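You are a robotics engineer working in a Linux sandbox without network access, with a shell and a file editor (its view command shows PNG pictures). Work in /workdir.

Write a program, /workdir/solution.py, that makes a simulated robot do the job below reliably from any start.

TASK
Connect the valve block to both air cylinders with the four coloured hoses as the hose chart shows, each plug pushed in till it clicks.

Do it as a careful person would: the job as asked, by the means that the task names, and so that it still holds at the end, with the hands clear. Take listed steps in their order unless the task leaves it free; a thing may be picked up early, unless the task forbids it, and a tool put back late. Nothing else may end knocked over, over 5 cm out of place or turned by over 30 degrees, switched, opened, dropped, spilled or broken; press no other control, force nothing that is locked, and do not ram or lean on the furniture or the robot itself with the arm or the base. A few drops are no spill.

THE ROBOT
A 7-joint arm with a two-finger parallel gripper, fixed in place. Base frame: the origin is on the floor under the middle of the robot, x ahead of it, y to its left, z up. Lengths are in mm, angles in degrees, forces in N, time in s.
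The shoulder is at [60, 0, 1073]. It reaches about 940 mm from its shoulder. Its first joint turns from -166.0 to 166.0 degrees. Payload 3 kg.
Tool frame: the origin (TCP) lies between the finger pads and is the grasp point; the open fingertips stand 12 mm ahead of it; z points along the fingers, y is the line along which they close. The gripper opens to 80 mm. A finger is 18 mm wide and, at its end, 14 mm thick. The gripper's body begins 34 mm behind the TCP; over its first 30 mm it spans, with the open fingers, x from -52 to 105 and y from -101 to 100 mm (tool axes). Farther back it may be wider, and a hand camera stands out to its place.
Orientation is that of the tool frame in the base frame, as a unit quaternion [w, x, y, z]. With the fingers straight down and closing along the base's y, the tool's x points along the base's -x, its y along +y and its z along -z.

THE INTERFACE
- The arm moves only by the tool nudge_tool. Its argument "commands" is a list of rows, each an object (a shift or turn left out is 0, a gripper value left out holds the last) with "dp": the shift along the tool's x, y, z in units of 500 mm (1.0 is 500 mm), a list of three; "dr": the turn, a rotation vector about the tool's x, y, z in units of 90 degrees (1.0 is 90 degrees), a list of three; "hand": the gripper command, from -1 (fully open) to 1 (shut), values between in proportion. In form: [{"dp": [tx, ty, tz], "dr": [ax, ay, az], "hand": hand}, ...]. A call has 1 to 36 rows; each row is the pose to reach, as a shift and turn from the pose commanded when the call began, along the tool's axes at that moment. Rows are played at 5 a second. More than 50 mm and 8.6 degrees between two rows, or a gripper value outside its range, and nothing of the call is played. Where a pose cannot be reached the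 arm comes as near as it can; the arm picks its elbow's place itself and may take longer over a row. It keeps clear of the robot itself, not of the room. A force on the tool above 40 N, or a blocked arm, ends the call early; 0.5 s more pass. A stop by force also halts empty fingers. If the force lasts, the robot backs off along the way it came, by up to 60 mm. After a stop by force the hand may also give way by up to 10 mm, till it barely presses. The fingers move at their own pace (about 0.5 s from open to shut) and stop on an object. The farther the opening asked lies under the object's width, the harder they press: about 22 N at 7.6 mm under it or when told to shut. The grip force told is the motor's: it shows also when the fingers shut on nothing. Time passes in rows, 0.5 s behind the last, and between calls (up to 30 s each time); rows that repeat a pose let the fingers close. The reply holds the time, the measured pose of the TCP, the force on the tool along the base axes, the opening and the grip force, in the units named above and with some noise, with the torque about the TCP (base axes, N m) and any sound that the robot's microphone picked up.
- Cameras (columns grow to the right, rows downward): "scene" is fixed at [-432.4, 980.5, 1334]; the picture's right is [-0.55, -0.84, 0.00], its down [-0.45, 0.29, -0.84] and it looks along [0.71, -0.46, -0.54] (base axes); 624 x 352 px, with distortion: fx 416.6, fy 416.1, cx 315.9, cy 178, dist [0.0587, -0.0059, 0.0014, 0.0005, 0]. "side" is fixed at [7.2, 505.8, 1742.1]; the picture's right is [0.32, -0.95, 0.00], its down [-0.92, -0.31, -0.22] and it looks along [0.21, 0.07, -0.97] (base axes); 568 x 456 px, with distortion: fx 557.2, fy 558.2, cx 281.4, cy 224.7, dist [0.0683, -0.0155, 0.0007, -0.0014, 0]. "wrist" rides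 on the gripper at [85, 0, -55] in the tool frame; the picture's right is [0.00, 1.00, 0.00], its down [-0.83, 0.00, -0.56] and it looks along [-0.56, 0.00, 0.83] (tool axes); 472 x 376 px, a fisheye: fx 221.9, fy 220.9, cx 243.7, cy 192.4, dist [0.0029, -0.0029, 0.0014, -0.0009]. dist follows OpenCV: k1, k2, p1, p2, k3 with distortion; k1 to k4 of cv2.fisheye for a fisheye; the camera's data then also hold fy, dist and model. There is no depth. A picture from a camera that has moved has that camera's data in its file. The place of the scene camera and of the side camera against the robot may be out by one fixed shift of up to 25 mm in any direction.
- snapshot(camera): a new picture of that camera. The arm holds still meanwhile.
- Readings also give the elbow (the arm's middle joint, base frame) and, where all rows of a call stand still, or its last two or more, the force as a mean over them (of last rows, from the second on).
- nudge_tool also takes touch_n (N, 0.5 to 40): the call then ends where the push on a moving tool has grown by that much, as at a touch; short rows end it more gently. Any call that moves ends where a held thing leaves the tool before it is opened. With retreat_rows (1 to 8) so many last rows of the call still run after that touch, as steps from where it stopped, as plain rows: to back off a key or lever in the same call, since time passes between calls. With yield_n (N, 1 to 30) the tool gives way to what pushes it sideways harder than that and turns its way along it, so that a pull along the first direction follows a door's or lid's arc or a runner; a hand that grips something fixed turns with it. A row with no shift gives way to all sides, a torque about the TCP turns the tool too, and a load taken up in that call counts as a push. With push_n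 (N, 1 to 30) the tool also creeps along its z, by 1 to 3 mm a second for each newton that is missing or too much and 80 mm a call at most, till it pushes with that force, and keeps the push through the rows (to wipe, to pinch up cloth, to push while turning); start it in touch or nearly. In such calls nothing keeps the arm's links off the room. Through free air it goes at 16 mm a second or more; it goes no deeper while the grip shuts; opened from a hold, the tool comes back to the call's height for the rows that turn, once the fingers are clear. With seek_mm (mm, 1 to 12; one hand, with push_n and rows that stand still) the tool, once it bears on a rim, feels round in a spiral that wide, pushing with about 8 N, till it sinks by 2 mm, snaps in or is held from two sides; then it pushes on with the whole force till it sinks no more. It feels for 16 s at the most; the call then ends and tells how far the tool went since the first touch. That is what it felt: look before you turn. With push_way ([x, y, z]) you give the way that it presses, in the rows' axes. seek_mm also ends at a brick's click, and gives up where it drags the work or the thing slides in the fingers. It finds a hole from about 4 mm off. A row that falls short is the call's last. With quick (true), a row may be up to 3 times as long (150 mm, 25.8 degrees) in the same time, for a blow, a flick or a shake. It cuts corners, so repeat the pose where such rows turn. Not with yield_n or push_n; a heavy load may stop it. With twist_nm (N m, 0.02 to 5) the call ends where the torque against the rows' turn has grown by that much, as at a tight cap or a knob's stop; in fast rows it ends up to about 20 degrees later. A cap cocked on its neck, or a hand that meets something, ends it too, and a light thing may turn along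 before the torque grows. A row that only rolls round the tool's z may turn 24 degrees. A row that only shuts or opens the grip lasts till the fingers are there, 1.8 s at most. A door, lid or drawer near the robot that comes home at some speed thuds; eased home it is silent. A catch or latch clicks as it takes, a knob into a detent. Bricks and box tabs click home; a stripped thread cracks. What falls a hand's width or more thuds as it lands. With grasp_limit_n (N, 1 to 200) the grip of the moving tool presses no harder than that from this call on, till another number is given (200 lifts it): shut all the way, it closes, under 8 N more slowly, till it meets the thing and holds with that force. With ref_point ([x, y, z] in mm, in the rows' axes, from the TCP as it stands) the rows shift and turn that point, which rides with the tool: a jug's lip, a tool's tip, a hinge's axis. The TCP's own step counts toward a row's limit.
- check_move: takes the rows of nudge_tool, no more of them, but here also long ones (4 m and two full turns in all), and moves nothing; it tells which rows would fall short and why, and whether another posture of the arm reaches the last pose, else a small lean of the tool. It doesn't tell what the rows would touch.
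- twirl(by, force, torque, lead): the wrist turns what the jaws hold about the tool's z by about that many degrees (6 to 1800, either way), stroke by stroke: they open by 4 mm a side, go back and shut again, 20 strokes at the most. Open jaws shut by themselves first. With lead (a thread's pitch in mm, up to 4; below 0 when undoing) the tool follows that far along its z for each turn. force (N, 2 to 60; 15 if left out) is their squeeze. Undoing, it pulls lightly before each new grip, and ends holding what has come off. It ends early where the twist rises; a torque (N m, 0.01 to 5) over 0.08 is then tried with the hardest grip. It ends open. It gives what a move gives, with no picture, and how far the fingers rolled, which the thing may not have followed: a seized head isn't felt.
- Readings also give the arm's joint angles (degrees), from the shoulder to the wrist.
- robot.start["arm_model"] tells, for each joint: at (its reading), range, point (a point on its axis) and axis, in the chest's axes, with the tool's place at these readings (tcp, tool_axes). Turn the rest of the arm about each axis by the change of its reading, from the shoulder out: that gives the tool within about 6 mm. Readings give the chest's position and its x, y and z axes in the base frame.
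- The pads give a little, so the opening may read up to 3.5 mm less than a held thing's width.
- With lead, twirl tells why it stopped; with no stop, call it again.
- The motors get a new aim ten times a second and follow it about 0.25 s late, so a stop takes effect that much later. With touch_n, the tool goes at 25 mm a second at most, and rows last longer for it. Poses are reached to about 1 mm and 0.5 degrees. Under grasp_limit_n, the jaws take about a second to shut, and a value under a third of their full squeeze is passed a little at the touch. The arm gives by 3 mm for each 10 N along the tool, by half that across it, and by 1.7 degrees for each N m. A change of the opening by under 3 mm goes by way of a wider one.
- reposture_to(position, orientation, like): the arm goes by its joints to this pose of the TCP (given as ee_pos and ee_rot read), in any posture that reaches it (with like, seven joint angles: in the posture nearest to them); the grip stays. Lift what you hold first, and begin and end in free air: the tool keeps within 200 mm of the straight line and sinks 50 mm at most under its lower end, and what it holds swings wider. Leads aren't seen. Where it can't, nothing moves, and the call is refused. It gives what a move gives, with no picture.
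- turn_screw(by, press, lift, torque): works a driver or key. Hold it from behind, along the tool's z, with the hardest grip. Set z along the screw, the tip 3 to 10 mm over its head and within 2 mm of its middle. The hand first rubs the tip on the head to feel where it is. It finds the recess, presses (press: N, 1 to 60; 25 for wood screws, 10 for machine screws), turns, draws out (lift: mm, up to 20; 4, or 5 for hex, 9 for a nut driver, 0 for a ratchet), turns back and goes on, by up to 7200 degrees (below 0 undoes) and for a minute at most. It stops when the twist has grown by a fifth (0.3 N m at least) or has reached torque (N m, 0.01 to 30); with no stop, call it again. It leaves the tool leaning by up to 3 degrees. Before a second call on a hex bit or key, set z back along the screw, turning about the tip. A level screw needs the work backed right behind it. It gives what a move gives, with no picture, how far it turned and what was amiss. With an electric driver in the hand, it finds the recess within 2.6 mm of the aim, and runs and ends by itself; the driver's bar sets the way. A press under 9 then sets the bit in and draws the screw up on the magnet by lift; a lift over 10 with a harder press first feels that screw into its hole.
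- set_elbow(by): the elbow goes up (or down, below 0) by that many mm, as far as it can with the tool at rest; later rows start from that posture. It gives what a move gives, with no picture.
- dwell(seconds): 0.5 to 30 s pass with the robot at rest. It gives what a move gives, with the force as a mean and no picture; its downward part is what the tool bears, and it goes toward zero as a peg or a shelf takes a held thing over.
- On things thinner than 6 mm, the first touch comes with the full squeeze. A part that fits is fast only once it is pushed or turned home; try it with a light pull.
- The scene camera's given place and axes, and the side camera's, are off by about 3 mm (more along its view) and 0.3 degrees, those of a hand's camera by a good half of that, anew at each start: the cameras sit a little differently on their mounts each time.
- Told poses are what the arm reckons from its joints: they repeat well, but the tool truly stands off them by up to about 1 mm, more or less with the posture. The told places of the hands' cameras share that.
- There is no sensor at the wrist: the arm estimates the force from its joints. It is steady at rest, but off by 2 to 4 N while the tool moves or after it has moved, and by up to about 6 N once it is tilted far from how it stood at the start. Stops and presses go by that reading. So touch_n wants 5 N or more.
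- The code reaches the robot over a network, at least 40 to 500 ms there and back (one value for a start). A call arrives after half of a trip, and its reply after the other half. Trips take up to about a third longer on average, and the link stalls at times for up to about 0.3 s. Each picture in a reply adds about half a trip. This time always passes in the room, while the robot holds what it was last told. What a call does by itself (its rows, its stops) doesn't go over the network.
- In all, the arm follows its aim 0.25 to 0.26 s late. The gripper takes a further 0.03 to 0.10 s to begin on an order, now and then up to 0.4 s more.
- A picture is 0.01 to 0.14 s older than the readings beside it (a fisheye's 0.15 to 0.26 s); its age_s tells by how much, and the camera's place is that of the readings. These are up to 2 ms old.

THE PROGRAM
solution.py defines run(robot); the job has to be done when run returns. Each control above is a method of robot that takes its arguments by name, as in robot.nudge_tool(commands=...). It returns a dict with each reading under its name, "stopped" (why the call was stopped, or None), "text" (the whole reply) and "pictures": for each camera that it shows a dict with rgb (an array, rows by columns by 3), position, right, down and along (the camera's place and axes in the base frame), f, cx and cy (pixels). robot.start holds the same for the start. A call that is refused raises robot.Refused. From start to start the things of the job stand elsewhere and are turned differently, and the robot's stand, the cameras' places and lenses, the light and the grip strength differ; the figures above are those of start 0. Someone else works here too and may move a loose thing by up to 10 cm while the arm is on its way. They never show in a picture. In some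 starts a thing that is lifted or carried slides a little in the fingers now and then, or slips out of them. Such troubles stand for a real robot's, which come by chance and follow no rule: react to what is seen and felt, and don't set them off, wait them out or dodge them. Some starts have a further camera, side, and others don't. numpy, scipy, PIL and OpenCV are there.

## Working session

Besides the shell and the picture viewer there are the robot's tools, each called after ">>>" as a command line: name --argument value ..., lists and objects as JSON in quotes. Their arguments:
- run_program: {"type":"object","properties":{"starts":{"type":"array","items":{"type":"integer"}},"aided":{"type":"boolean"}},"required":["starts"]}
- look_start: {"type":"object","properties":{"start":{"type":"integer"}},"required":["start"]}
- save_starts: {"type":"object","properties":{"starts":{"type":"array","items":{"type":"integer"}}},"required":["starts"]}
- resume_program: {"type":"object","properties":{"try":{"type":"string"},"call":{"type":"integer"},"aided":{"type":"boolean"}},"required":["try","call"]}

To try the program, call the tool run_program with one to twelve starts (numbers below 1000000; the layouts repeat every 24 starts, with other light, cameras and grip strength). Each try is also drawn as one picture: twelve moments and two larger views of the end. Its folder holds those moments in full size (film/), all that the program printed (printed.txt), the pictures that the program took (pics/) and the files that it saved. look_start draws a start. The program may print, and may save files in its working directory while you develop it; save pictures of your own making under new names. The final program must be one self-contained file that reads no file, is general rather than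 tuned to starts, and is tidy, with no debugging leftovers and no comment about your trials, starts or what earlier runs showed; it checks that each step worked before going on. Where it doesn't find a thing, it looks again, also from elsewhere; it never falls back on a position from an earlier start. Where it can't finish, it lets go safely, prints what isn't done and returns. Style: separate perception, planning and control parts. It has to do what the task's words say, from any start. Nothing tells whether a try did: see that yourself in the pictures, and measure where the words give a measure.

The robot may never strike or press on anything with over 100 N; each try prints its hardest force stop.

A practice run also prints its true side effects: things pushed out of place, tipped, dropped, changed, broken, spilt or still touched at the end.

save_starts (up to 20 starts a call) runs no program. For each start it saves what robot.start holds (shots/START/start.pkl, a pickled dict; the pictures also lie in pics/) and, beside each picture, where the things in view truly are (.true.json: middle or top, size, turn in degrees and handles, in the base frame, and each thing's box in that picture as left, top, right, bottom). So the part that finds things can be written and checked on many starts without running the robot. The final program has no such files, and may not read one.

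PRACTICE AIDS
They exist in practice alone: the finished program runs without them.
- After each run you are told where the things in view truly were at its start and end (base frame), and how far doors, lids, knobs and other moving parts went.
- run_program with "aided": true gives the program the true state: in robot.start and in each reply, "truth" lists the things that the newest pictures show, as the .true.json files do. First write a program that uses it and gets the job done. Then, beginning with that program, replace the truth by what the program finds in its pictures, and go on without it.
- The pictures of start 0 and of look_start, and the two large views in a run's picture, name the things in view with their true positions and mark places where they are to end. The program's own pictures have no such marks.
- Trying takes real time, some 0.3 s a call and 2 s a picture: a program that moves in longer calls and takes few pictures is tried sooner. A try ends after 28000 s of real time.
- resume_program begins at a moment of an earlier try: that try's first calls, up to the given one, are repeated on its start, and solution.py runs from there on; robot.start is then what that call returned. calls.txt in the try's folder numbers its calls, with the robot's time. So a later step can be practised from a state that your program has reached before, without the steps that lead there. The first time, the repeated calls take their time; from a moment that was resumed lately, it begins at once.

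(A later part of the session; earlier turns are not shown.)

View /workdir/v/a.png

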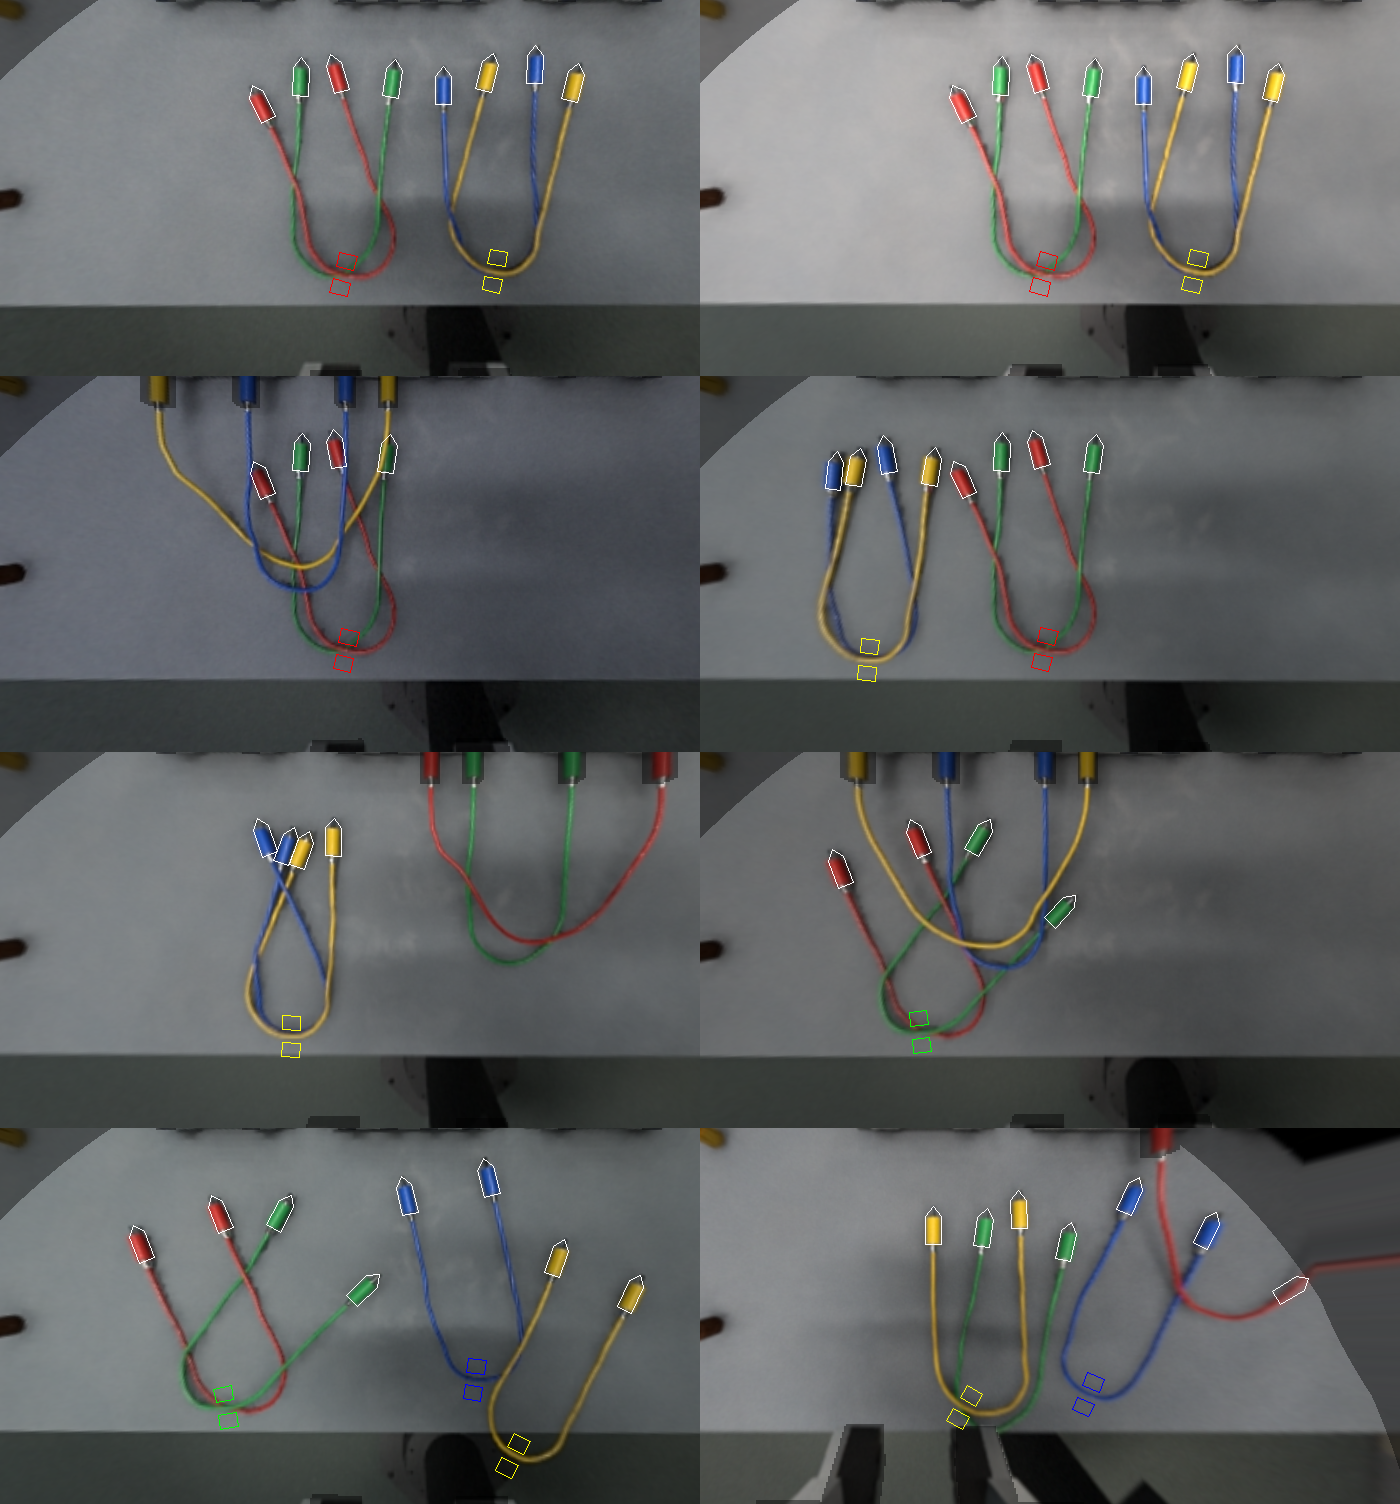

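```bash
cd /workdir; ls; wc -l src/*; cat src/e_control.py
```

```text
dev
pics
runs
shots
solution.py
src
src_v1
src_v2
src_v3
start0
v
  229 src/a_head.py
  206 src/b_rig.py
  182 src/c_plugs.py
  330 src/d_plan.py
  547 src/e_control.py
 1494 total

# ======================================================================================
# Control: the arm
# ======================================================================================

class Setback(Exception):
    """A step didn't work; the job goes on after a new look."""


class Failure(Exception):
    """The job can't go on."""


class Arm:
    """The robot, commanded by poses in the rig frame."""

    def __init__(self, robot):
        self.robot, self.frame, self.mount = robot, Frame(), Mount()
        self.reading = robot.start
        self.opening = min(float(robot.start["grip_width"]), 80.0)
        self.yaw = 0.0  # as last commanded: it tells a half turn to the left from one to the right

    @property
    def axes(self):
        return self.frame.axes.T @ Rotation.from_quat(np.roll(self.reading["ee_rot"], -1)).as_matrix()

    @property
    def pose(self):
        axes = self.axes
        return Pose(self.frame.from_base(self.reading["ee_pos"]),
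                    self.yaw + wrap(bearing(axes[:, 1]) + 90 - self.yaw),
                    float(np.degrees(np.arctan2(axes[2, 0], -axes[2, 2]))))

    @property
    def force(self):
        return np.asarray(self.reading["force"]) @ self.frame.axes

    @property
    def width(self):
        return self.reading["grip_width"]

    def heard(self, sound):
        return sound in str(self.reading.get("heard", ""))

    def look(self):
        picture = self.robot.snapshot(camera="wrist")["pictures"]["wrist"]
        return ColourView(self.mount.correct(picture), self.frame)

    def rows(self, poses):
        """The command rows for these poses; their turns run on beyond a half turn."""
        here, axes, rows, last = self.pose.position, self.axes, [], np.zeros(3)
        for pose in poses:
            turn = Rotation.from_matrix(axes.T @ pose.axes).as_rotvec(degrees=True)
            last = min((turn, turn - 360 * unit(turn)), key=lambda t: np.linalg.norm(t - last))
            rows.append({"dp": ((pose.position - here) @ axes / 500).tolist(), "dr": (last / 90).tolist(),
                         "hand": 1 - self.opening / 40})
        return rows

    def path(self, waypoints, step, turn=7.5):
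        poses, last = [], self.pose
        for goal in waypoints:
            shift, swing, lean = goal.position - last.position, goal.yaw - last.yaw, goal.tilt - last.tilt
            count = max(1, int(np.ceil(max(np.linalg.norm(shift) / step, np.hypot(swing, lean) / turn))))
            poses += [Pose(last.position + shift * t, last.yaw + swing * t, last.tilt + lean * t)
                      for t in np.arange(1, count + 1) / count]
            last = goal
        return poses

    def play(self, poses, **options):
        """Plays these poses as rows and tells whether all of them ran."""
        while poses:
            count = min(36, max(1, sum(1 for _ in takewhile(lambda p: abs(p.yaw - self.pose.yaw) < 120, poses))))
            try:
                self.reading = self.robot.nudge_tool(commands=self.rows(poses[:count]), **options)
            except self.robot.Refused as refusal:
                raise Setback(f"a move was refused ({refusal})") from refusal
            last, poses = poses[count - 1], poses[count:]
            self.yaw = last.yaw
            if self.reading["stopped"] or (poses and not self.is_at(last, within=15)):
                return False
        return True

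    def is_at(self, goal, within=4.0):
        pose = self.pose
        return (np.linalg.norm(pose.position - goal.position) < within
                and abs(pose.yaw - goal.yaw) + abs(pose.tilt - goal.tilt) < within)

    def go(self, *waypoints, step=45.0, opening=None):
        """Moves through free air and checks that the tool got there."""
        self.opening = self.opening if opening is None else opening
        poses = self.path(waypoints, step)
        if not (self.play(poses + poses[-1:]) and self.is_at(poses[-1])):
            raise Setback(f"a move ended early ({self.reading['stopped'] or 'out of reach'})")

    def feel(self, goal, touch, step=1.5):
        """Creeps toward the goal and tells whether the tool met something on the way."""
        return not self.play(self.path([goal], step), touch_n=touch)

    def grip(self, opening):
        self.opening = opening
        self.play([self.pose] * 3)

    def spans(self, *waypoints):
        """Whether the arm is long enough for these poses."""
        wrists = self.frame.to_base([p.position - HAND_LENGTH * p.axes[:, 2] for p in waypoints])
        return np.linalg.norm(wrists - SHOULDER, axis=1).max() < WRIST_REACH

    def reaches(self, *waypoints):
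        """Whether the arm can follow this whole way."""
        poses = self.path(waypoints, 120.0, 45.0)[:36]
        try:
            return "every row is in reach" in self.robot.check_move(commands=self.rows(poses))["text"]
        except self.robot.Refused:
            return False

    def reposture(self, place, axes, like):
        """Goes to a pose of the base frame by the joints, and tells whether it could."""
        turn = np.roll(Rotation.from_matrix(axes).as_quat(), 1)
        try:
            self.reading = self.robot.reposture_to(position=place.tolist(), orientation=turn.tolist(),
                                                   like=[float(q) for q in like])
        except self.robot.Refused:
            return False
        return not self.reading["stopped"]

    def set_posture(self, goal):
        """Goes to a pose high over the bench in an easy posture, and tells whether it could."""
        place, axes = self.frame.to_base(goal.position), self.frame.axes @ goal.axes
        done = any(self.reposture(place, axes, like) for like in postures(self.robot.start, place, axes))
        self.yaw = goal.yaw if done else self.yaw
        return done

    def rest(self):
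        """Goes to the rest pose, and sets the posture anew if joints have drifted toward their limits."""
        self.opening = LOOK_OPENING
        rise = [self.pose.at_height(TRAVEL_HEIGHT)] if self.pose.position[2] < 70 else []
        self.play(self.path(rise + [REST, REST], 45.0))
        settled = is_easy(self.reading["joint angles"]) and self.is_at(REST)
        if not settled and self.pose.position[2] > TRAVEL_HEIGHT + 30:
            self.set_posture(REST)
        if not self.is_at(REST):
            self.go(REST)

    def get_ready_for(self, *waypoints):
        """Tells whether the arm can follow this way; if not from here, it goes to rest and tries from there."""
        if self.reaches(*waypoints):
            return True
        if self.is_at(REST):
            return False
        self.rest()
        return self.reaches(*waypoints)

    def look_from(self, pose):
        """A view from this pose, or from the rest pose if it is out of reach."""
        if self.get_ready_for(pose):
            self.go(pose, opening=LOOK_OPENING)
        return self.look()

    def move_joints(self, goal):
        start = np.array(self.reading["joint angles"])
        count = int(np.abs(goal - start)[:4].max() / 50) + 1
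        for angles in np.linspace(start, goal, count + 1)[1:]:
            if not self.reposture(*tool_pose(self.robot.start, angles), angles):
                raise Failure("the arm can't get round the robot's camera post")

    def come_round_post(self, goal):
        """Frees a forearm that lies behind the robot's camera post: away from it, then past it upright."""
        away = self.pose.position - 150 * self.frame.axes[0]
        self.go(replace(self.pose, position=away))
        angles = np.array(self.reading["joint angles"]) + (45, 0, 0, 0, 0, 0, 0)
        way = bearing(self.frame.to_base(goal.position) - SHOULDER)
        self.move_joints(angles)
        self.move_joints(np.r_[angles[0], -25, angles[2], 35, 0, 90, 0])
        self.move_joints(np.array([way, -15, 0, 35, 0, 90, -80]))
        self.move_joints(np.array([way, -10, 0, 120, 0, 70, -160]))
        self.yaw = 0.0

    def turn_to_face(self, goal):
        """From the start pose, brings the hand over the bench with its camera side to the rig."""
        self.yaw = -180.0
        if not self.set_posture(goal):
            over = replace(self.pose, position=goal.at_height(self.pose.position[2]).position)
            if self.reaches(over):
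                self.go(over, replace(over, yaw=goal.yaw))
            else:
                self.come_round_post(goal)
            self.set_posture(goal)
        self.go(goal)


# ======================================================================================
# Control: the job
# ======================================================================================

class Job:
    MOST_STEPS = 48

    def __init__(self, robot):
        self.robot, self.arm = robot, Arm(robot)
        self.wiring, self.scene = None, None
        self.clicked = set()             # the ports whose plug was heard to go home
        self.on_top = None               # the hose that was laid out last
        self.tries = [0] * len(COLOURS)  # the steps spent on each hose since a plug went in
        self.tried_holds, self.tried_spots = [], []

    # --- Finding the rig -------------------------------------------------------------

    def glance_at_rig(self):
        """The rig's rough frame, from the start's pictures or from new ones with the hand raised."""
        arm, pictures = self.arm, self.robot.start["pictures"]
        for attempt in range(3):
            for camera in (c for c in ("scene", "side", "wrist") if c in pictures):
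                picture = (self.robot.snapshot(camera=camera)["pictures"] if attempt else pictures)[camera]
                frame = RigFinder(View(picture)).find(USUAL_BENCH_HEIGHT)
                if frame:
                    return frame
            arm.play(arm.path([arm.pose.moved(up=90)], 45.0))
        raise Failure("the valve block wasn't found")

    def find_rig(self):
        self.arm.frame = self.glance_at_rig()
        self.arm.turn_to_face(OVERVIEWS[0])
        for shift in ((0, 0, 0), (-15, 20, 15), (-15, -20, 15)):
            try:
                return self.measure_rig(shift)
            except Setback as setback:
                self.recover(setback)
        raise Failure("the ports and the hose chart weren't made out")

    def measure_rig(self, shift):
        """Reads the chart and finds the rig's exact frame, with the viewing poses shifted by this much."""
        arm, overview = self.arm, None
        for pose in OVERVIEWS:
            picture = arm.look_from(pose.moved(*shift)).picture
            frame = None if overview else RigFinder(View(picture)).find(arm.frame.origin[2])
            if frame:
                arm.frame, overview = frame, picture
            self.wiring = self.wiring or read_chart(picture, arm.frame)
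            if overview and self.wiring:
                break
        else:
            raise Setback("the valve block or the hose chart wasn't made out")
        pictures = [overview] + [arm.look_from(pose.moved(*shift)).picture for pose in PORT_VIEWS]
        sightings = sight_collars(pictures, arm.frame)
        fit = fit_rig(sightings, arm.frame)
        if not fit:
            raise Setback("the ports weren't made out")
        arm.frame = fit[0]
        fit = fit_rig(sightings, arm.frame, self.feel_bench())
        if not fit:
            raise Setback("the bench wasn't felt where it was seen")
        arm.frame, arm.mount = fit

    def feel_bench(self):
        """The bench's height, felt at a bare spot."""
        arm = self.arm
        arm.rest()
        bench = BenchMap(arm.look(), arm.width, {})
        spots = lattice(np.arange(-220, -69, 10), np.arange(-200, 251, 10), (0,))
        best = np.argmax(np.minimum(bench.room(bench.any_paint, spots), 50) - 0.03 * np.abs(spots[:, 1]))
        down = on_bench(spots[best], 0.0, GRIP_TILT)
        arm.go(down.at_height(TRAVEL_HEIGHT), down.moved(up=22), step=30)
        if not (arm.feel(down.moved(up=5), touch=6, step=2.5) or arm.feel(down.moved(up=-15), touch=6, step=0.8)):
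            raise Setback("the bench isn't where it was seen")
        height = arm.reading["ee_pos"][2] - fingertip_drop(GRIP_TILT)
        arm.go(arm.pose.at_height(TRAVEL_HEIGHT))
        return height

    # --- Looking ---------------------------------------------------------------------

    def survey(self):
        """Looks over the bench, and from its sides too if a plug is missing or a hose lies far out."""
        arm, loose, seated, benches = self.arm, [], {}, []
        arm.rest()
        for pose in SURVEYS:
            all_seen = len(seated) + sum(p.fit > 0.7 for p in loose) == len(PORTS)
            if all_seen and all(p.point(-100.0)[1] * np.sign(pose.position[1]) < 290 for p in loose):
                continue
            view = arm.look_from(pose) if benches else arm.look()
            seen = {port: seated_plug(view, port, self.wiring[port]) for port in PORTS if port not in seated}
            seated.update({port: plug for port, plug in seen.items() if plug})
            benches.append(BenchMap(view, arm.width, seated))
            for colour in range(len(COLOURS)):
                wanted = 2 - sum(plug.colour == colour for plug in seated.values())
                known = [p for p in loose if p.colour == colour]
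                loose = [p for p in loose if p.colour != colour]
                for plug in sorted(known + benches[-1].plugs(colour), key=lambda p: -p.fit) if wanted else ():
                    same = [p for p in loose if p.colour == colour]
                    if len(same) < wanted and all(np.linalg.norm(plug.centre - p.centre) > 12 for p in same):
                        loose.append(plug)
        self.clicked &= set(seated)
        self.scene = Scene(self.wiring, benches, loose, seated)
        for ends in map(self.scene.loose_plugs, range(len(COLOURS))):
            for bench in benches if len(ends) == 2 else ():
                bench.mark_hose(*ends)
        return self.scene

    def look_at(self, plug):
        """The bench and this plug on it, seen from close above; None for the plug if it isn't made out."""
        arm = self.arm
        x, y = plug.point(-4.0)[:2]
        pose = camera_at(min(x, -45), y, 165, float(np.clip(plug.yaw, -45, 20)))
        if not arm.reaches(pose):
            pose = camera_at(np.clip(x, -180, -45), np.clip(y, -220, 260), 200, tilt=10)
        arm.go(pose.at_height(max(pose.position[2], TRAVEL_HEIGHT)), pose, opening=PLUG_OPENING)
        bench = BenchMap(arm.look(), arm.width, self.scene.seated)
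        return bench, next((p for p in bench.plugs(plug.colour) if np.linalg.norm(p.centre - plug.centre) < 20), None)

    def look_in_hand(self, colour, depth):
        """A view, the held plug in it, and how far its middle stands ahead of the camera."""
        view, pose = self.arm.look(), self.arm.pose
        plug = SleeveModel(view, colour).fit(pose.moved(ahead=3, up=-depth).position, pose.yaw, turns=False)
        return view, plug, float((plug.centre - view.position) @ heading(pose.yaw))

    # --- Taking and laying down ------------------------------------------------------

    def take(self, pose, opening, size):
        """Comes down to this pose and shuts the fingers on a thing of this size.
        Returns how far over the pose they were held up."""
        arm = self.arm
        self.tried_holds.append(pose.position)
        arm.go(pose.at_height(max(arm.pose.position[2] - 20, 60)), pose.moved(up=30), step=30, opening=opening)
        arm.go(pose.moved(up=16), step=8)
        if arm.feel(pose, touch=6, step=2):
            arm.play([arm.pose.moved(up=CLEARANCE)])
        elif arm.pose.position[2] > pose.position[2] + 0.4:
            arm.feel(pose, touch=6)
        held_up = arm.pose.position[2] - max(pose.position[2], on_bench(pose.position, 0, pose.tilt).position[2])
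        if held_up > size / 2 - 0.5:
            raise Setback("a finger came down on something")
        arm.grip(0.0)
        if not max(size - 3.5, 1.0) < arm.width < size + 0.8:
            raise Setback(f"the fingers shut to {arm.width:.1f} mm instead of {size:.0f}")
        return held_up

    def take_hold(self, hold, colour):
        """Takes a sleeve or, after a last look along it, a hose."""
        arm, pose = self.arm, hold.pose
        arm.go(pose.at_height(TRAVEL_HEIGHT), opening=hold.opening)
        if hold.on_sleeve:
            return self.take(pose, hold.opening, 2 * SLEEVE_RADIUS)
        arm.go(pose.at_height(75))
        view = arm.look()
        piece = hose_near(view, colour, pose.position, pose.yaw)
        if not piece or (is_crowded(view, piece) and self.tries[colour] <= 2 * PATIENCE):
            self.tried_holds += [pose.moved(ahead=along).position for along in (-12, 0, 12)]
            raise Setback(f"the {COLOURS[colour]} hose " + ("touches another" if piece else "isn't where it was"))
        return self.take(Pose(piece.centre, piece.yaw).at_height(pose.position[2]), hold.opening, 2 * HOSE_RADIUS)

    def carry(self, way, opening):
        """Carries what the fingers hold along this way, sets it down at its end, and lets go."""
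        arm = self.arm
        arm.go(*way[:-1], way[-1].moved(up=14), step=22)
        arm.feel(way[-1].moved(up=1), touch=6, step=3)
        arm.grip(opening)
        arm.go(arm.pose.at_height(TRAVEL_HEIGHT))

    def lay_out(self, colour):
        """Lifts a loose hose out by its bend and lays it on top of the others, near its ports."""
        arm, scene = self.arm, self.scene
        for hold in bend_holds(scene, colour, self.tried_holds):
            approach = (hold.pose.at_height(TRAVEL_HEIGHT), hold.pose)
            ways = ways_to_lay_out(scene, colour, hold, self.tried_spots)
            for way, spot in islice(((way, spot) for way, spot in ways if arm.spans(*way)), 3):
                if arm.reaches(*approach, *way):
                    self.on_top = None
                    self.take_hold(hold, colour)
                    self.carry(way, HOSE_OPENING + 6)
                    self.tried_spots.append(spot)
                    self.tried_holds.pop()
                    self.on_top = colour
                    return
        self.on_top = colour
        raise Setback(f"the fingers can't get at the {COLOURS[colour]} hose")

    def spot_for(self, colour, port, plug, behind=0.0):
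        spot = free_spot(self.scene, colour, port, self.scene.mate(colour, plug), behind, self.tried_spots)
        self.tried_spots.append(spot)
        return spot

    def put_aside(self, plug, port):
        """Lays the held plug at a free spot, to take it anew."""
        down = on_bench(self.spot_for(plug.colour, port, plug), 0.0, GRIP_TILT)
        self.carry(way_to_lay_plug(self.arm.pose, down), PLUG_OPENING)

    def free_end(self, colour, port, bench, plug):
        """Takes a hose's second plug by its sleeve or its hose and lays it at a free spot.
        If the plug isn't seen, the hose is followed from its seated end."""
        arm, scene, mate = self.arm, self.scene, self.scene.mate(colour)
        holds = list(hose_holds(scene.bench, plug or mate, 30.0, from_other_end=not plug))
        holds += sleeve_holds(bench, plug) if plug else []
        for hold in best_holds(holds, scene.seated, self.tried_holds):
            spot = self.spot_for(colour, port, plug, hold.behind - PLUG_TAIL)
            way = (way_to_lay_plug(hold.pose, on_bench(spot, hold.flip)) if hold.on_sleeve
                   else way_to_lay_end(hold, spot, mate.point(PLUG_TAIL)))
            if arm.get_ready_for(hold.pose.at_height(TRAVEL_HEIGHT), hold.pose, *way):
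                self.take_hold(hold, colour)
                return self.carry(way, hold.opening + 4)
            self.tried_spots.pop()
        raise Setback(f"the fingers can't get at the {COLOURS[colour]} plug")

    # --- Plugging in -----------------------------------------------------------------

    def connect(self, plug, grip, port):
        arm = self.arm
        if self.take(grip, PLUG_OPENING, 2 * SLEEVE_RADIUS) > 2.0:
            self.put_aside(plug, port)
            raise Setback("the plug was held by the very fingertips")
        depth = arm.pose.position[2] - SLEEVE_RADIUS
        _, held, ahead = self.look_in_hand(plug.colour, depth)
        if held.fit < 0.6:
            raise Setback("the plug isn't seen in the fingers")
        *way, stand = way_to_port(arm.pose, port)
        arm.go(*way, stand, step=25)
        for rise in (0.0, 2.5, -2.5):
            view, held, now_ahead = self.look_in_hand(plug.colour, depth)
            if arm.width < 2 * SLEEVE_RADIUS - 3.5:
                raise Setback("the plug slipped out of the fingers")
            if held.fit < 0.6 or abs(now_ahead - ahead) > 2.6:
                self.put_aside(plug, port)
                raise Setback("the plug slid in the fingers")
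            if self.push_in(self.aim(view, held, port).moved(up=rise)):
                return self.let_go_at_port(port)
            arm.go(arm.pose.moved(ahead=-8), stand, step=12)
        self.put_aside(plug, port)
        raise Setback(f"the plug didn't go into {PORT_NAMES[port]}")

    def aim(self, view, held, port):
        """The tool's pose at which the held plug's tip is at the mouth of this port."""
        mouth = port_place(port)
        pixel = collar_sighting(view, port)
        if pixel is not None:
            mouth[1] += np.clip(view.at_height(pixel, PORT_Z)[1] - mouth[1], -2.5, 2.5)
        pose = self.arm.pose
        return Pose(mouth - (PLUG_TIP, 0, 0) + turn_z(-pose.yaw) @ (pose.position - held.centre), 0.0, GRIP_TILT)

    def push_in(self, mouth):
        """Pushes the held plug in from this pose and tells whether it clicked."""
        arm = self.arm
        arm.go(mouth.moved(ahead=-7), step=12)
        arm.feel(mouth.moved(ahead=18), touch=22)
        if not arm.heard("snap") and arm.pose.position[0] > mouth.position[0] + 1:
            # The tip has entered and has drawn the hand into line: push on from there.
            arm.feel(replace(mouth, position=arm.pose.position).moved(ahead=17), touch=28, step=1.0)
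        return arm.heard("snap")

    def let_go_at_port(self, port):
        arm = self.arm
        self.clicked.add(port)
        self.tries, self.tried_holds, self.tried_spots = [0] * len(COLOURS), [], []
        arm.play([arm.pose.moved(ahead=0.3 * arm.force[0])] * 2)
        arm.grip(LOOK_OPENING)
        arm.go(arm.pose.moved(ahead=-4, up=30), arm.pose.moved(ahead=-25).at_height(TRAVEL_HEIGHT), step=25)

    def plug_in(self, plug, port):
        """Looks at the plug and connects it if it lies free. Else returns the bench and the plug as seen."""
        bench, plug = self.look_at(plug)
        grip = plug and plug_grip(bench, plug, self.scene.seated)
        failures = grip and sum(np.linalg.norm(grip.position - place) < 5 for place in self.tried_holds)
        if grip and failures < 2:
            *way, stand = way_to_port(grip, port)
            if self.arm.get_ready_for(grip.at_height(60), grip, *way, stand, stand.moved(ahead=STAND_OFF + 18)):
                return self.connect(plug, grip, port)
        return bench, plug

    def press_home(self, plug, port):
        """Takes a plug that stands in its port without having clicked, and pushes it as far as it goes."""
        arm = self.arm
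        grip = on_bench(np.array([plug.centre[0] - 3.5, PORT_Y[port], 0]), 0.0, GRIP_TILT).moved(up=PORT_Z - SLEEVE_RADIUS)
        arm.go(grip.moved(ahead=-25).at_height(TRAVEL_HEIGHT), opening=PLUG_OPENING)
        self.take(grip, PLUG_OPENING, 2 * SLEEVE_RADIUS)
        if not arm.feel(grip.moved(ahead=26), touch=28, step=1.0):
            raise Setback(f"the plug in {PORT_NAMES[port]} didn't come home")
        self.let_go_at_port(port)

    def inspect(self):
        """Looks at the ports from close above, and tells whether every plug stands fully in its own."""
        for pose, ports in INSPECTIONS:
            view = self.arm.look_from(pose)
            for port in ports:
                plug = seated_plug(view, port, self.wiring[port])
                if not plug or plug.centre[0] < -SLEEVE_HALF - 4:
                    self.clicked.discard(port)
        self.arm.rest()
        return len(self.clicked) == len(PORTS)

    # --- The whole job ---------------------------------------------------------------

    def step(self, scene):
        colour = next_hose(scene, self.on_top, self.tries, self.tried_holds)
        ports, plugs = scene.free_ports(colour), scene.loose_plugs(colour)
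        first = len(ports) == 2 and colour == self.on_top and first_end(scene, colour, self.tries[colour] < PATIENCE)
        self.tries[colour] += 1
        if len(ports) == 1:
            stuck = self.plug_in(plugs[0], ports[0]) if plugs else (scene.bench, None)
            if stuck:
                self.free_end(colour, ports[0], *stuck)
        elif not first or self.plug_in(*first):
            self.lay_out(colour)

    def clear_hand(self):
        """Sets down what the fingers still hold, opens them and goes up."""
        arm = self.arm
        if arm.opening == 0 and arm.width > 1 and arm.pose.position[2] > 25:
            *way, down = way_to_set_down(arm.pose)
            arm.play(arm.path(way, 20))
            arm.feel(down, touch=6, step=4)
        arm.grip(LOOK_OPENING)
        if arm.pose.position[2] < TRAVEL_HEIGHT:
            arm.play(arm.path([arm.pose.at_height(TRAVEL_HEIGHT)], 20))

    def recover(self, setback):
        print(f"Trying again: {setback}.")
        self.clear_hand()

    def work(self):
        self.find_rig()
        for _ in range(self.MOST_STEPS):
            try:
                scene = self.survey()
                unsure = sorted(set(scene.seated) - self.clicked)
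                if unsure:
                    self.press_home(scene.seated[unsure[0]], unsure[0])
                elif len(scene.seated) < len(PORTS):
                    self.step(scene)
                elif self.inspect():
                    return
            except Setback as setback:
                self.recover(setback)
        raise Failure("too many steps went wrong")

    def give_up(self, trouble):
        """Lets go and tells what isn't done."""
        missing = [f"{PORT_NAMES[port]} ({COLOURS[self.wiring[port]]})" if self.wiring else PORT_NAMES[port]
                   for port in PORTS if port not in self.clicked]
        print(f"Stopped because {trouble}. Not connected, or not checked: {', '.join(missing) or 'the last plug'}.")
        with suppress(Setback):
            self.clear_hand()


def run(robot):
    job = Job(robot)
    try:
        job.work()
        print("All four hoses are connected.")
    except (Failure, Setback) as trouble:
        job.give_up(trouble)
```

```bash
cd /workdir; cat src/d_plan.py
```

```text
# ======================================================================================
# Planning: where to look, what to take next and how
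# ======================================================================================

GRIP_TILT = 25.0        # the fingers lean so far that the camera passes over the coils
PLUG_OPENING, HOSE_OPENING, LOOK_OPENING = 22.0, 13.0, 24.0
FINGER_THICKNESS = 14.0
CLEARANCE = 1.0         # between the fingertips and the bench in a grip
OVER_A_HOSE = 3.6       # how much higher the fingers take a hose that lies on another
STAND_OFF = 42.0        # from the plug's tip to its port, for a last look at both
CARRY_HEIGHT, TRAVEL_HEIGHT = 90.0, 120.0
PATIENCE = 3            # how often a hose is laid out to get both its plugs free
PLUG_SPACING, BEND_TO_PLUGS = 72.0, 185.0  # of a hose that lies in a U


def fingertip_drop(tilt):
    """How far the fingers' lowest edge lies under the TCP."""
    return 12 * np.cos(np.radians(tilt)) + 10 * np.sin(np.radians(tilt))


def on_bench(place, yaw, tilt=0.0):
    """The pose with the fingertips just clear of the bench at this place."""
    return Pose(place, yaw, tilt).at_height(fingertip_drop(tilt) + CLEARANCE)


def camera_at(x, y, z, yaw=0.0, tilt=GRIP_TILT):
    """The tool's pose that puts the wrist camera at this place."""
    pose = Pose(np.array([x, y, z], float), yaw, tilt)
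    return replace(pose, position=pose.position - pose.axes @ CAMERA_PLACE)


OVERVIEWS = (camera_at(-120, 0, 385, tilt=45), camera_at(-60, 0, 300, tilt=60), camera_at(-200, 0, 420, tilt=55))
PORT_VIEWS = (camera_at(-125, 170, 175, -20, 45), camera_at(-70, 0, 200, 0, 25), camera_at(-125, -170, 175, 20, 45))
SURVEYS = (camera_at(-120, 0, 315, tilt=12), camera_at(-120, 190, 250, tilt=15), camera_at(-120, -190, 250, tilt=15))
REST = SURVEYS[0]
INSPECTIONS = ((camera_at(-45, 125, 190), (0, 1, 2, 3)), (camera_at(-45, -125, 190), (4, 5, 6, 7)))


@dataclass
class Scene:
    """What a survey showed: the bench, the loose plugs, and the plugs that stand in their ports."""
    wiring: list
    benches: list  # one map for each view, the general one first
    loose: list
    seated: dict

    @property
    def bench(self):
        return self.benches[0]

    def bench_behind(self, plug):
        """The map that shows the hose behind this plug best."""
        y = plug.point(-100.0)[1]
        return min(self.benches, key=lambda b: abs(b.view.position[1] - y) - 120 * (b is self.bench))

    def ports(self, colour):
        """This hose's ports, the left one first."""
        return [port for port in PORTS if self.wiring[port] == colour]

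    def free_ports(self, colour):
        return [port for port in self.ports(colour) if port not in self.seated]

    def loose_plugs(self, colour):
        """This hose's loose plugs, the left one first."""
        return sorted((p for p in self.loose if p.colour == colour), key=lambda p: -p.centre[1])

    def mate(self, colour, plug=None):
        """This hose's seated plug, else its loose plug other than the given one, else None."""
        mates = [p for p in self.seated.values() if p.colour == colour]
        mates += [p for p in self.loose_plugs(colour) if plug and np.linalg.norm(p.centre - plug.centre) > 11]
        return mates[0] if mates else None


# --- Grips ---------------------------------------------------------------------------

def hand_is_clear(pose, opening, seated, margin=5.0):
    """Whether the hand at this pose keeps off the rig and the plugs in it."""
    skin = np.vstack([lattice(*[np.linspace(a, b, int((b - a) / 10) + 2) for a, b in zip(*box)])
                      for box in hand_boxes(opening)])
    points = skin @ pose.axes.T + pose.position
    fittings = [((-45 if p in seated else 0, y - 7, PORT_Z - 7), (10, y + 7, PORT_Z + 7)) for p, y in enumerate(PORT_Y)]
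    return not any(((points > low - margin) & (points < high + margin)).all(1).any()
                   for low, high in np.vstack([RIG_BOXES, ROD_AND_CHART_BOXES, fittings]))


def clutter(bench, layer, thing, along, aside):
    """The painted area (mm^2) in the two strips beside a thing's axis."""
    grid = lattice(np.arange(*along), np.r_[np.arange(*aside), -np.arange(*aside)])
    return float((bench.read(layer, thing.point(*grid.T)) > 0.5).sum())


def under_fingers(bench, thing, radius, opening, along):
    """The area of hoses and plugs that the fingers would meet beside this thing."""
    sight = thing.centre - bench.view.position
    blur = np.linalg.norm(sight) / 100 + 0.8 * radius * abs(sight @ heading(thing.yaw + 90) / sight[2])
    outside = opening / 2 + FINGER_THICKNESS + 2
    return max(clutter(bench, bench.paint[..., thing.colour], thing, along, (radius + 1.5 + blur, outside)),
               clutter(bench, bench.other_paint[thing.colour], thing, along, (0.5, outside)))


def plug_grip(bench, plug, seated):
    """The pose in which the fingers take this plug ready to be pushed in; None if it doesn't lie free."""
    crossed = clutter(bench, bench.other_paint[plug.colour], plug, (PLUG_TAIL - 6, PLUG_TIP), (0.5, 6)) > 12
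    if crossed or abs(plug.yaw) > 85 or plug.centre[0] < BENCH_FRONT + 10 or plug.centre[1] < BENCH_RIGHT + 10:
        return None
    for along in (-3.5, -1.0, -6.0, 1.5):
        pose = on_bench(plug.point(along), plug.yaw, GRIP_TILT)
        free = under_fingers(bench, plug, SLEEVE_RADIUS, PLUG_OPENING, (along - 7, along + 13)) < 8
        if free and hand_is_clear(pose, PLUG_OPENING, seated):
            return pose
    return None


@dataclass
class Hold:
    """An upright grip on a sleeve or on the hose behind it, to lay them elsewhere."""
    pose: Pose
    flip: float    # the tool's yaw when the hose runs from the fingers toward the rig
    behind: float  # how far it lies behind the plug's tail
    cost: float

    @property
    def on_sleeve(self):
        return self.behind < 0

    @property
    def off_middle(self):
        return abs(self.behind - HOSE_LENGTH / 2)

    @property
    def opening(self):
        return PLUG_OPENING if self.on_sleeve else HOSE_OPENING


def upright_holds(piece, behind, cost, rise=0.0):
    """The two ways to hold a piece of hose or sleeve with the wrist inside its range."""
    overhang = max(BENCH_FRONT - piece.centre[0], BENCH_RIGHT - piece.centre[1])
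    for flip in (0, -180):
        yaw = (piece.yaw + flip + 270) % 360 - 270
        pose = on_bench(piece.centre, yaw).moved(up=-7.0 if overhang > 25 and not rise else rise)
        if -215 < yaw < 60:
            yield Hold(pose, flip, behind, cost + 0.05 * abs(yaw + 45) + 0.1 * max(overhang, 0))


def sleeve_holds(bench, plug):
    for along in (0.0, -4.0, 4.0):
        piece = replace(plug, centre=plug.point(along))
        beside = under_fingers(bench, piece, SLEEVE_RADIUS, PLUG_OPENING, (-11, 12))
        over = clutter(bench, bench.other_paint[plug.colour], piece, (-11, 12), (0.5, 6))
        yield from upright_holds(piece, PLUG_TAIL - along, abs(along) + 4 * over + 30 * (beside > 6) + beside / 4)


def hose_holds(bench, end, best_place, from_other_end=False):
    """Holds on the hose that leaves this plug, the better the nearer to that far behind a plug's tail."""
    path = bench.follow_hose(end)
    for k in range(3, len(path) - 3):
        if bench.read(bench.paint[..., end.colour], path[k - 2:k + 3]).min() > 0.25:
            piece, behind = Plug(end.colour, path[k], bearing(path[k - 3] - path[k + 3])), k * bench.STEP
            if from_other_end:
                piece, behind = piece.reversed(), max(HOSE_LENGTH - behind, 0)
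            near = under_fingers(bench, piece, HOSE_RADIUS + 3, HOSE_OPENING, (-12, 13))
            # Where it lies on another hose, the fingers stay over that one.
            on_another = clutter(bench, bench.other_paint[end.colour], piece, (-6, 7), (0.5, 2)) > 6
            near = 15 + max(near - 250, 0) if on_another else near
            near += clutter(bench, bench.strays, piece, (-16, 17), (0.5, 42))
            cost = 10 + 0.4 * abs(behind - best_place) + 2 * max(near - 4, 0)
            yield from upright_holds(piece, behind, cost, OVER_A_HOSE if on_another else 0.0)


def best_holds(holds, seated, tried):
    """A few different holds that keep the hand off the rig, the most promising first."""
    def cost(hold):
        return hold.cost + 40 * sum(np.linalg.norm(hold.pose.position - place) < 14 for place in tried)

    chosen = []
    for hold in sorted(holds, key=cost):
        new = all(np.linalg.norm(hold.pose.position - h.pose.position) > 15 or abs(hold.pose.yaw - h.pose.yaw) > 30
                  for h in chosen)
        if len(chosen) < 8 and new and hand_is_clear(hold.pose, hold.opening, seated, margin=3.0):
            chosen.append(replace(hold, cost=cost(hold)))
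    return chosen


def bend_holds(scene, colour, tried):
    """Promising holds near the middle of a hose that has no end in a port."""
    holds = [hold for plug in scene.loose_plugs(colour)
             for hold in hose_holds(scene.bench_behind(plug), plug, HOSE_LENGTH / 2) if hold.off_middle < 65]
    return [hold for hold in best_holds(holds, scene.seated, tried) if hold.cost < 150]


# --- Postures, places and ways -------------------------------------------------------

def postures(start, place, axes):
    """Joint angles to aim at for this pose of the base frame, the best first. With the elbow out to
    the right, the wrist stays bent one way and the joints keep off their limits all over the bench."""
    def misses(angles, shoulder_lean):
        at, turned = tool_pose(start, angles)
        return np.r_[at - place, 300 * Rotation.from_matrix(turned.T @ axes).as_rotvec(), angles[1] - shoulder_lean]

    way = bearing(place - SHOULDER)
    for lean in (33, 20):
        yield optimize.least_squares(misses, (way - 90, lean, 90, 135, -55, 50, -110), args=(lean,)).x
    yield from ((way - 55, 20, 65, 135, -35, 40, -120), (way, 5, 0, 125, -45, 25, -115), (way, 5, 0, 125, 0, 10, -170))


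def is_easy(angles):
    _, shoulder, upper_arm, _, forearm, wrist, _ = angles
    return shoulder > 12 and 40 < upper_arm < 125 and abs(forearm) < 80 and wrist > 15


@dataclass
class Landing:
    """Where a hose is laid out: the point between its plugs, and the way they point."""
    centre: np.ndarray
    yaw: float
    cost: float


def landings(scene, colour, avoid=()):
    """Places near its ports where this hose can lie with both plugs free, the best first."""
    x, y, yaw = lattice((-85, -100, -115), np.arange(-255, 261, 5), (-20, 0, 20)).T
    centres = np.column_stack([x, y, np.zeros_like(x)])
    ahead, left = (np.array([heading(angle + turn) for angle in yaw]) for turn in (0, 90))
    sleeves = np.array([[centres + side * PLUG_SPACING / 2 * left + along * ahead for along in (-12, 12)]
                        for side in (-1, 1)])
    bends, others = centres - BEND_TO_PLUGS * ahead, scene.bench.other_paint[colour]
    off = np.abs(y - PORT_Y[scene.ports(colour)].mean())
    cost = (5 * np.maximum(45 - scene.bench.room(others, sleeves).min(1), 0).sum(0)
            + np.maximum(30 - scene.bench.room(others, bends), 0)
            + 0.3 * off + 3 * np.maximum(off - 125, 0) + 0.5 * (x.max() - x) + 0.8 * np.abs(yaw)
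            + 5 * np.maximum(np.abs(bends[:, 1]) - 265, 0))
    for place in avoid:
        cost += 2 * np.maximum(15 - np.linalg.norm(centres - place, axis=1), 0)
    return [Landing(centres[k], yaw[k], cost[k]) for k in np.argsort(cost)]


def way_to_lay_out(hold, landing):
    """Up till the hose hangs free, over to the landing, and down backward so that it falls into a U."""
    hang = HOSE_LENGTH / 2 + hold.off_middle + 20 + fingertip_drop(0)
    ahead, yaw = heading(landing.yaw), landing.yaw - 90
    touch = Pose(landing.centre + 32 * ahead, yaw).at_height(hang + 10)
    down = on_bench(landing.centre - (BEND_TO_PLUGS + hold.off_middle / 2) * ahead, yaw)
    lifted = replace(hold.pose, position=np.array([-190.0, hold.pose.position[1], hang + 55]))
    across = Pose(np.array([-170.0, landing.centre[1], hang + 55]), yaw)
    return [hold.pose.moved(up=25), lifted, across, touch.moved(up=25), touch,
            replace(down, position=down.position + 12 * ahead + 28 * UP), down]


def free_spot(scene, colour, port, mate, behind=0.0, avoid=()):
    """Where the plug for this port can lie free, pointing at the rig, on its own side of its mate."""
    spots = lattice(np.arange(-220, -84, 5), np.arange(-255, 281, 5), (SLEEVE_RADIUS,))
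    cost = 8 * np.maximum(45 - scene.bench.room(scene.bench.other_paint[colour], spots), 0)
    cost += 0.2 * np.abs(spots[:, 1] - PORT_Y[port]) + 0.5 * np.abs(spots[:, 0] + 100)
    cost += 2 * np.maximum(BENCH_FRONT + 20 - (spots[:, 0] - behind), 0)
    for place in avoid:
        cost += 3 * np.maximum(30 - np.linalg.norm(spots - place, axis=1), 0)
    if mate:
        side = 1 if port == scene.ports(colour)[0] else -1
        span = spots - (behind, 0, 0) - mate.point(PLUG_TAIL)
        cost += 10 * np.maximum(np.linalg.norm(span, axis=1) + behind - (HOSE_LENGTH - 110), 0)
        cost += 4 * np.maximum(75 - side * span[:, 1], 0)
    return spots[cost.argmin()]


def way_to_port(grip, port):
    """Carries a plug from this grip on the bench to where it stands off this port."""
    depth = grip.position[2] - SLEEVE_RADIUS
    stand = Pose(port_place(port) + (-STAND_OFF - PLUG_TIP - 3, 0, depth), 0.0, GRIP_TILT)
    return [grip.moved(up=15), grip.at_height(CARRY_HEIGHT), stand.at_height(CARRY_HEIGHT), stand]


def way_to_lay_plug(start, down):
    """Carries a plug to this pose tip first, so that its hose trails behind."""
    run_up = replace(down, position=down.position - (30, 0, 0))
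    return [start.moved(up=15), start.at_height(CARRY_HEIGHT), run_up.at_height(CARRY_HEIGHT), run_up.moved(up=35), down]


def way_to_set_down(start):
    """Lowers whatever hangs from the fingers onto the bench, backward so that no hose buckles."""
    x, y, z = start.position
    y = np.clip(y, BENCH_RIGHT + 50, 260)
    front = np.clip(x, min(BENCH_FRONT + 10 + z, -60), -60) if z > CARRY_HEIGHT + 30 else np.clip(x, BENCH_FRONT + 40, -70)
    down = replace(start, position=np.array([max(front - z + 22, BENCH_FRONT + 10), y, 22.0]))
    return [replace(start, position=np.array([front, y, z])), down.at_height(min(z, 45)), down]


def way_to_lay_end(hold, spot, anchor):
    """Lays a plug that hangs from the fingers by its hose at this spot, without drawing the hose taut."""
    hang = hold.behind - PLUG_TAIL + PLUG_TIP
    over = Pose(spot + (10, 0, 0), hold.flip).at_height(hang + 20)
    down = on_bench(spot - (hold.behind - PLUG_TAIL, 0, 0), hold.flip)
    way = [hold.pose.moved(up=25), hold.pose.at_height(hang + 45), over.moved(up=25), over, down]
    leash = HOSE_LENGTH - 25 - hold.behind
    spans = [pose.position - anchor for pose in way]
    way[1:] = [replace(pose, position=anchor + span * min(1.0, leash / np.linalg.norm(span)))
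               for pose, span in zip(way[1:], spans[1:])]
    return way[:-1] + [on_bench(way[-1].position, hold.flip)]


# --- What to do next -----------------------------------------------------------------

def first_end(scene, colour, both_free):
    """The plug of a laid-out hose to connect first and its port, or None if the hose doesn't lie fit.
    The left plug goes to the left port, so that the hose isn't twisted, and clear of the other plug."""
    plugs, ports = scene.loose_plugs(colour), scene.ports(colour)
    free = [plug_grip(scene.bench, plug, scene.seated) is not None for plug in plugs]
    if len(plugs) < 2 or (both_free and not all(free)):
        return None
    spans = (PORT_Y[ports[0]] - plugs[1].centre[1], plugs[0].centre[1] - PORT_Y[ports[1]])
    ends = [k for k in (0, 1) if free[k] and (55 < spans[k] < 280 or not both_free)]
    first = min(ends, key=lambda k: max(3 * (110 - spans[k]), spans[k] - 110), default=None)
    return None if first is None else (plugs[first], ports[first])


def next_hose(scene, on_top, tries, tried_holds):
    """The hose to work on. One that is begun, or lies ready on top of the others, is finished first,
    so that the hoses don't get plaited; else the one that is easiest to lay out, outer ones first."""
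    def cost(colour):
        if len(scene.free_ports(colour)) == 1:
            return -1000
        if colour == on_top and first_end(scene, colour, tries[colour] < PATIENCE):
            return -500
        holds = bend_holds(scene, colour, tried_holds)
        left, right = scene.ports(colour)
        enclosed = any(ports[0] < left and right < ports[1] for ports in map(scene.free_ports, range(len(COLOURS)))
                       if len(ports) == 2)
        return (holds[0].cost if holds else 400) + landings(scene, colour)[0].cost + 90 * enclosed

    return min((c for c in range(len(COLOURS)) if scene.free_ports(c)), key=lambda c: cost(c) + 120 * tries[c])
```

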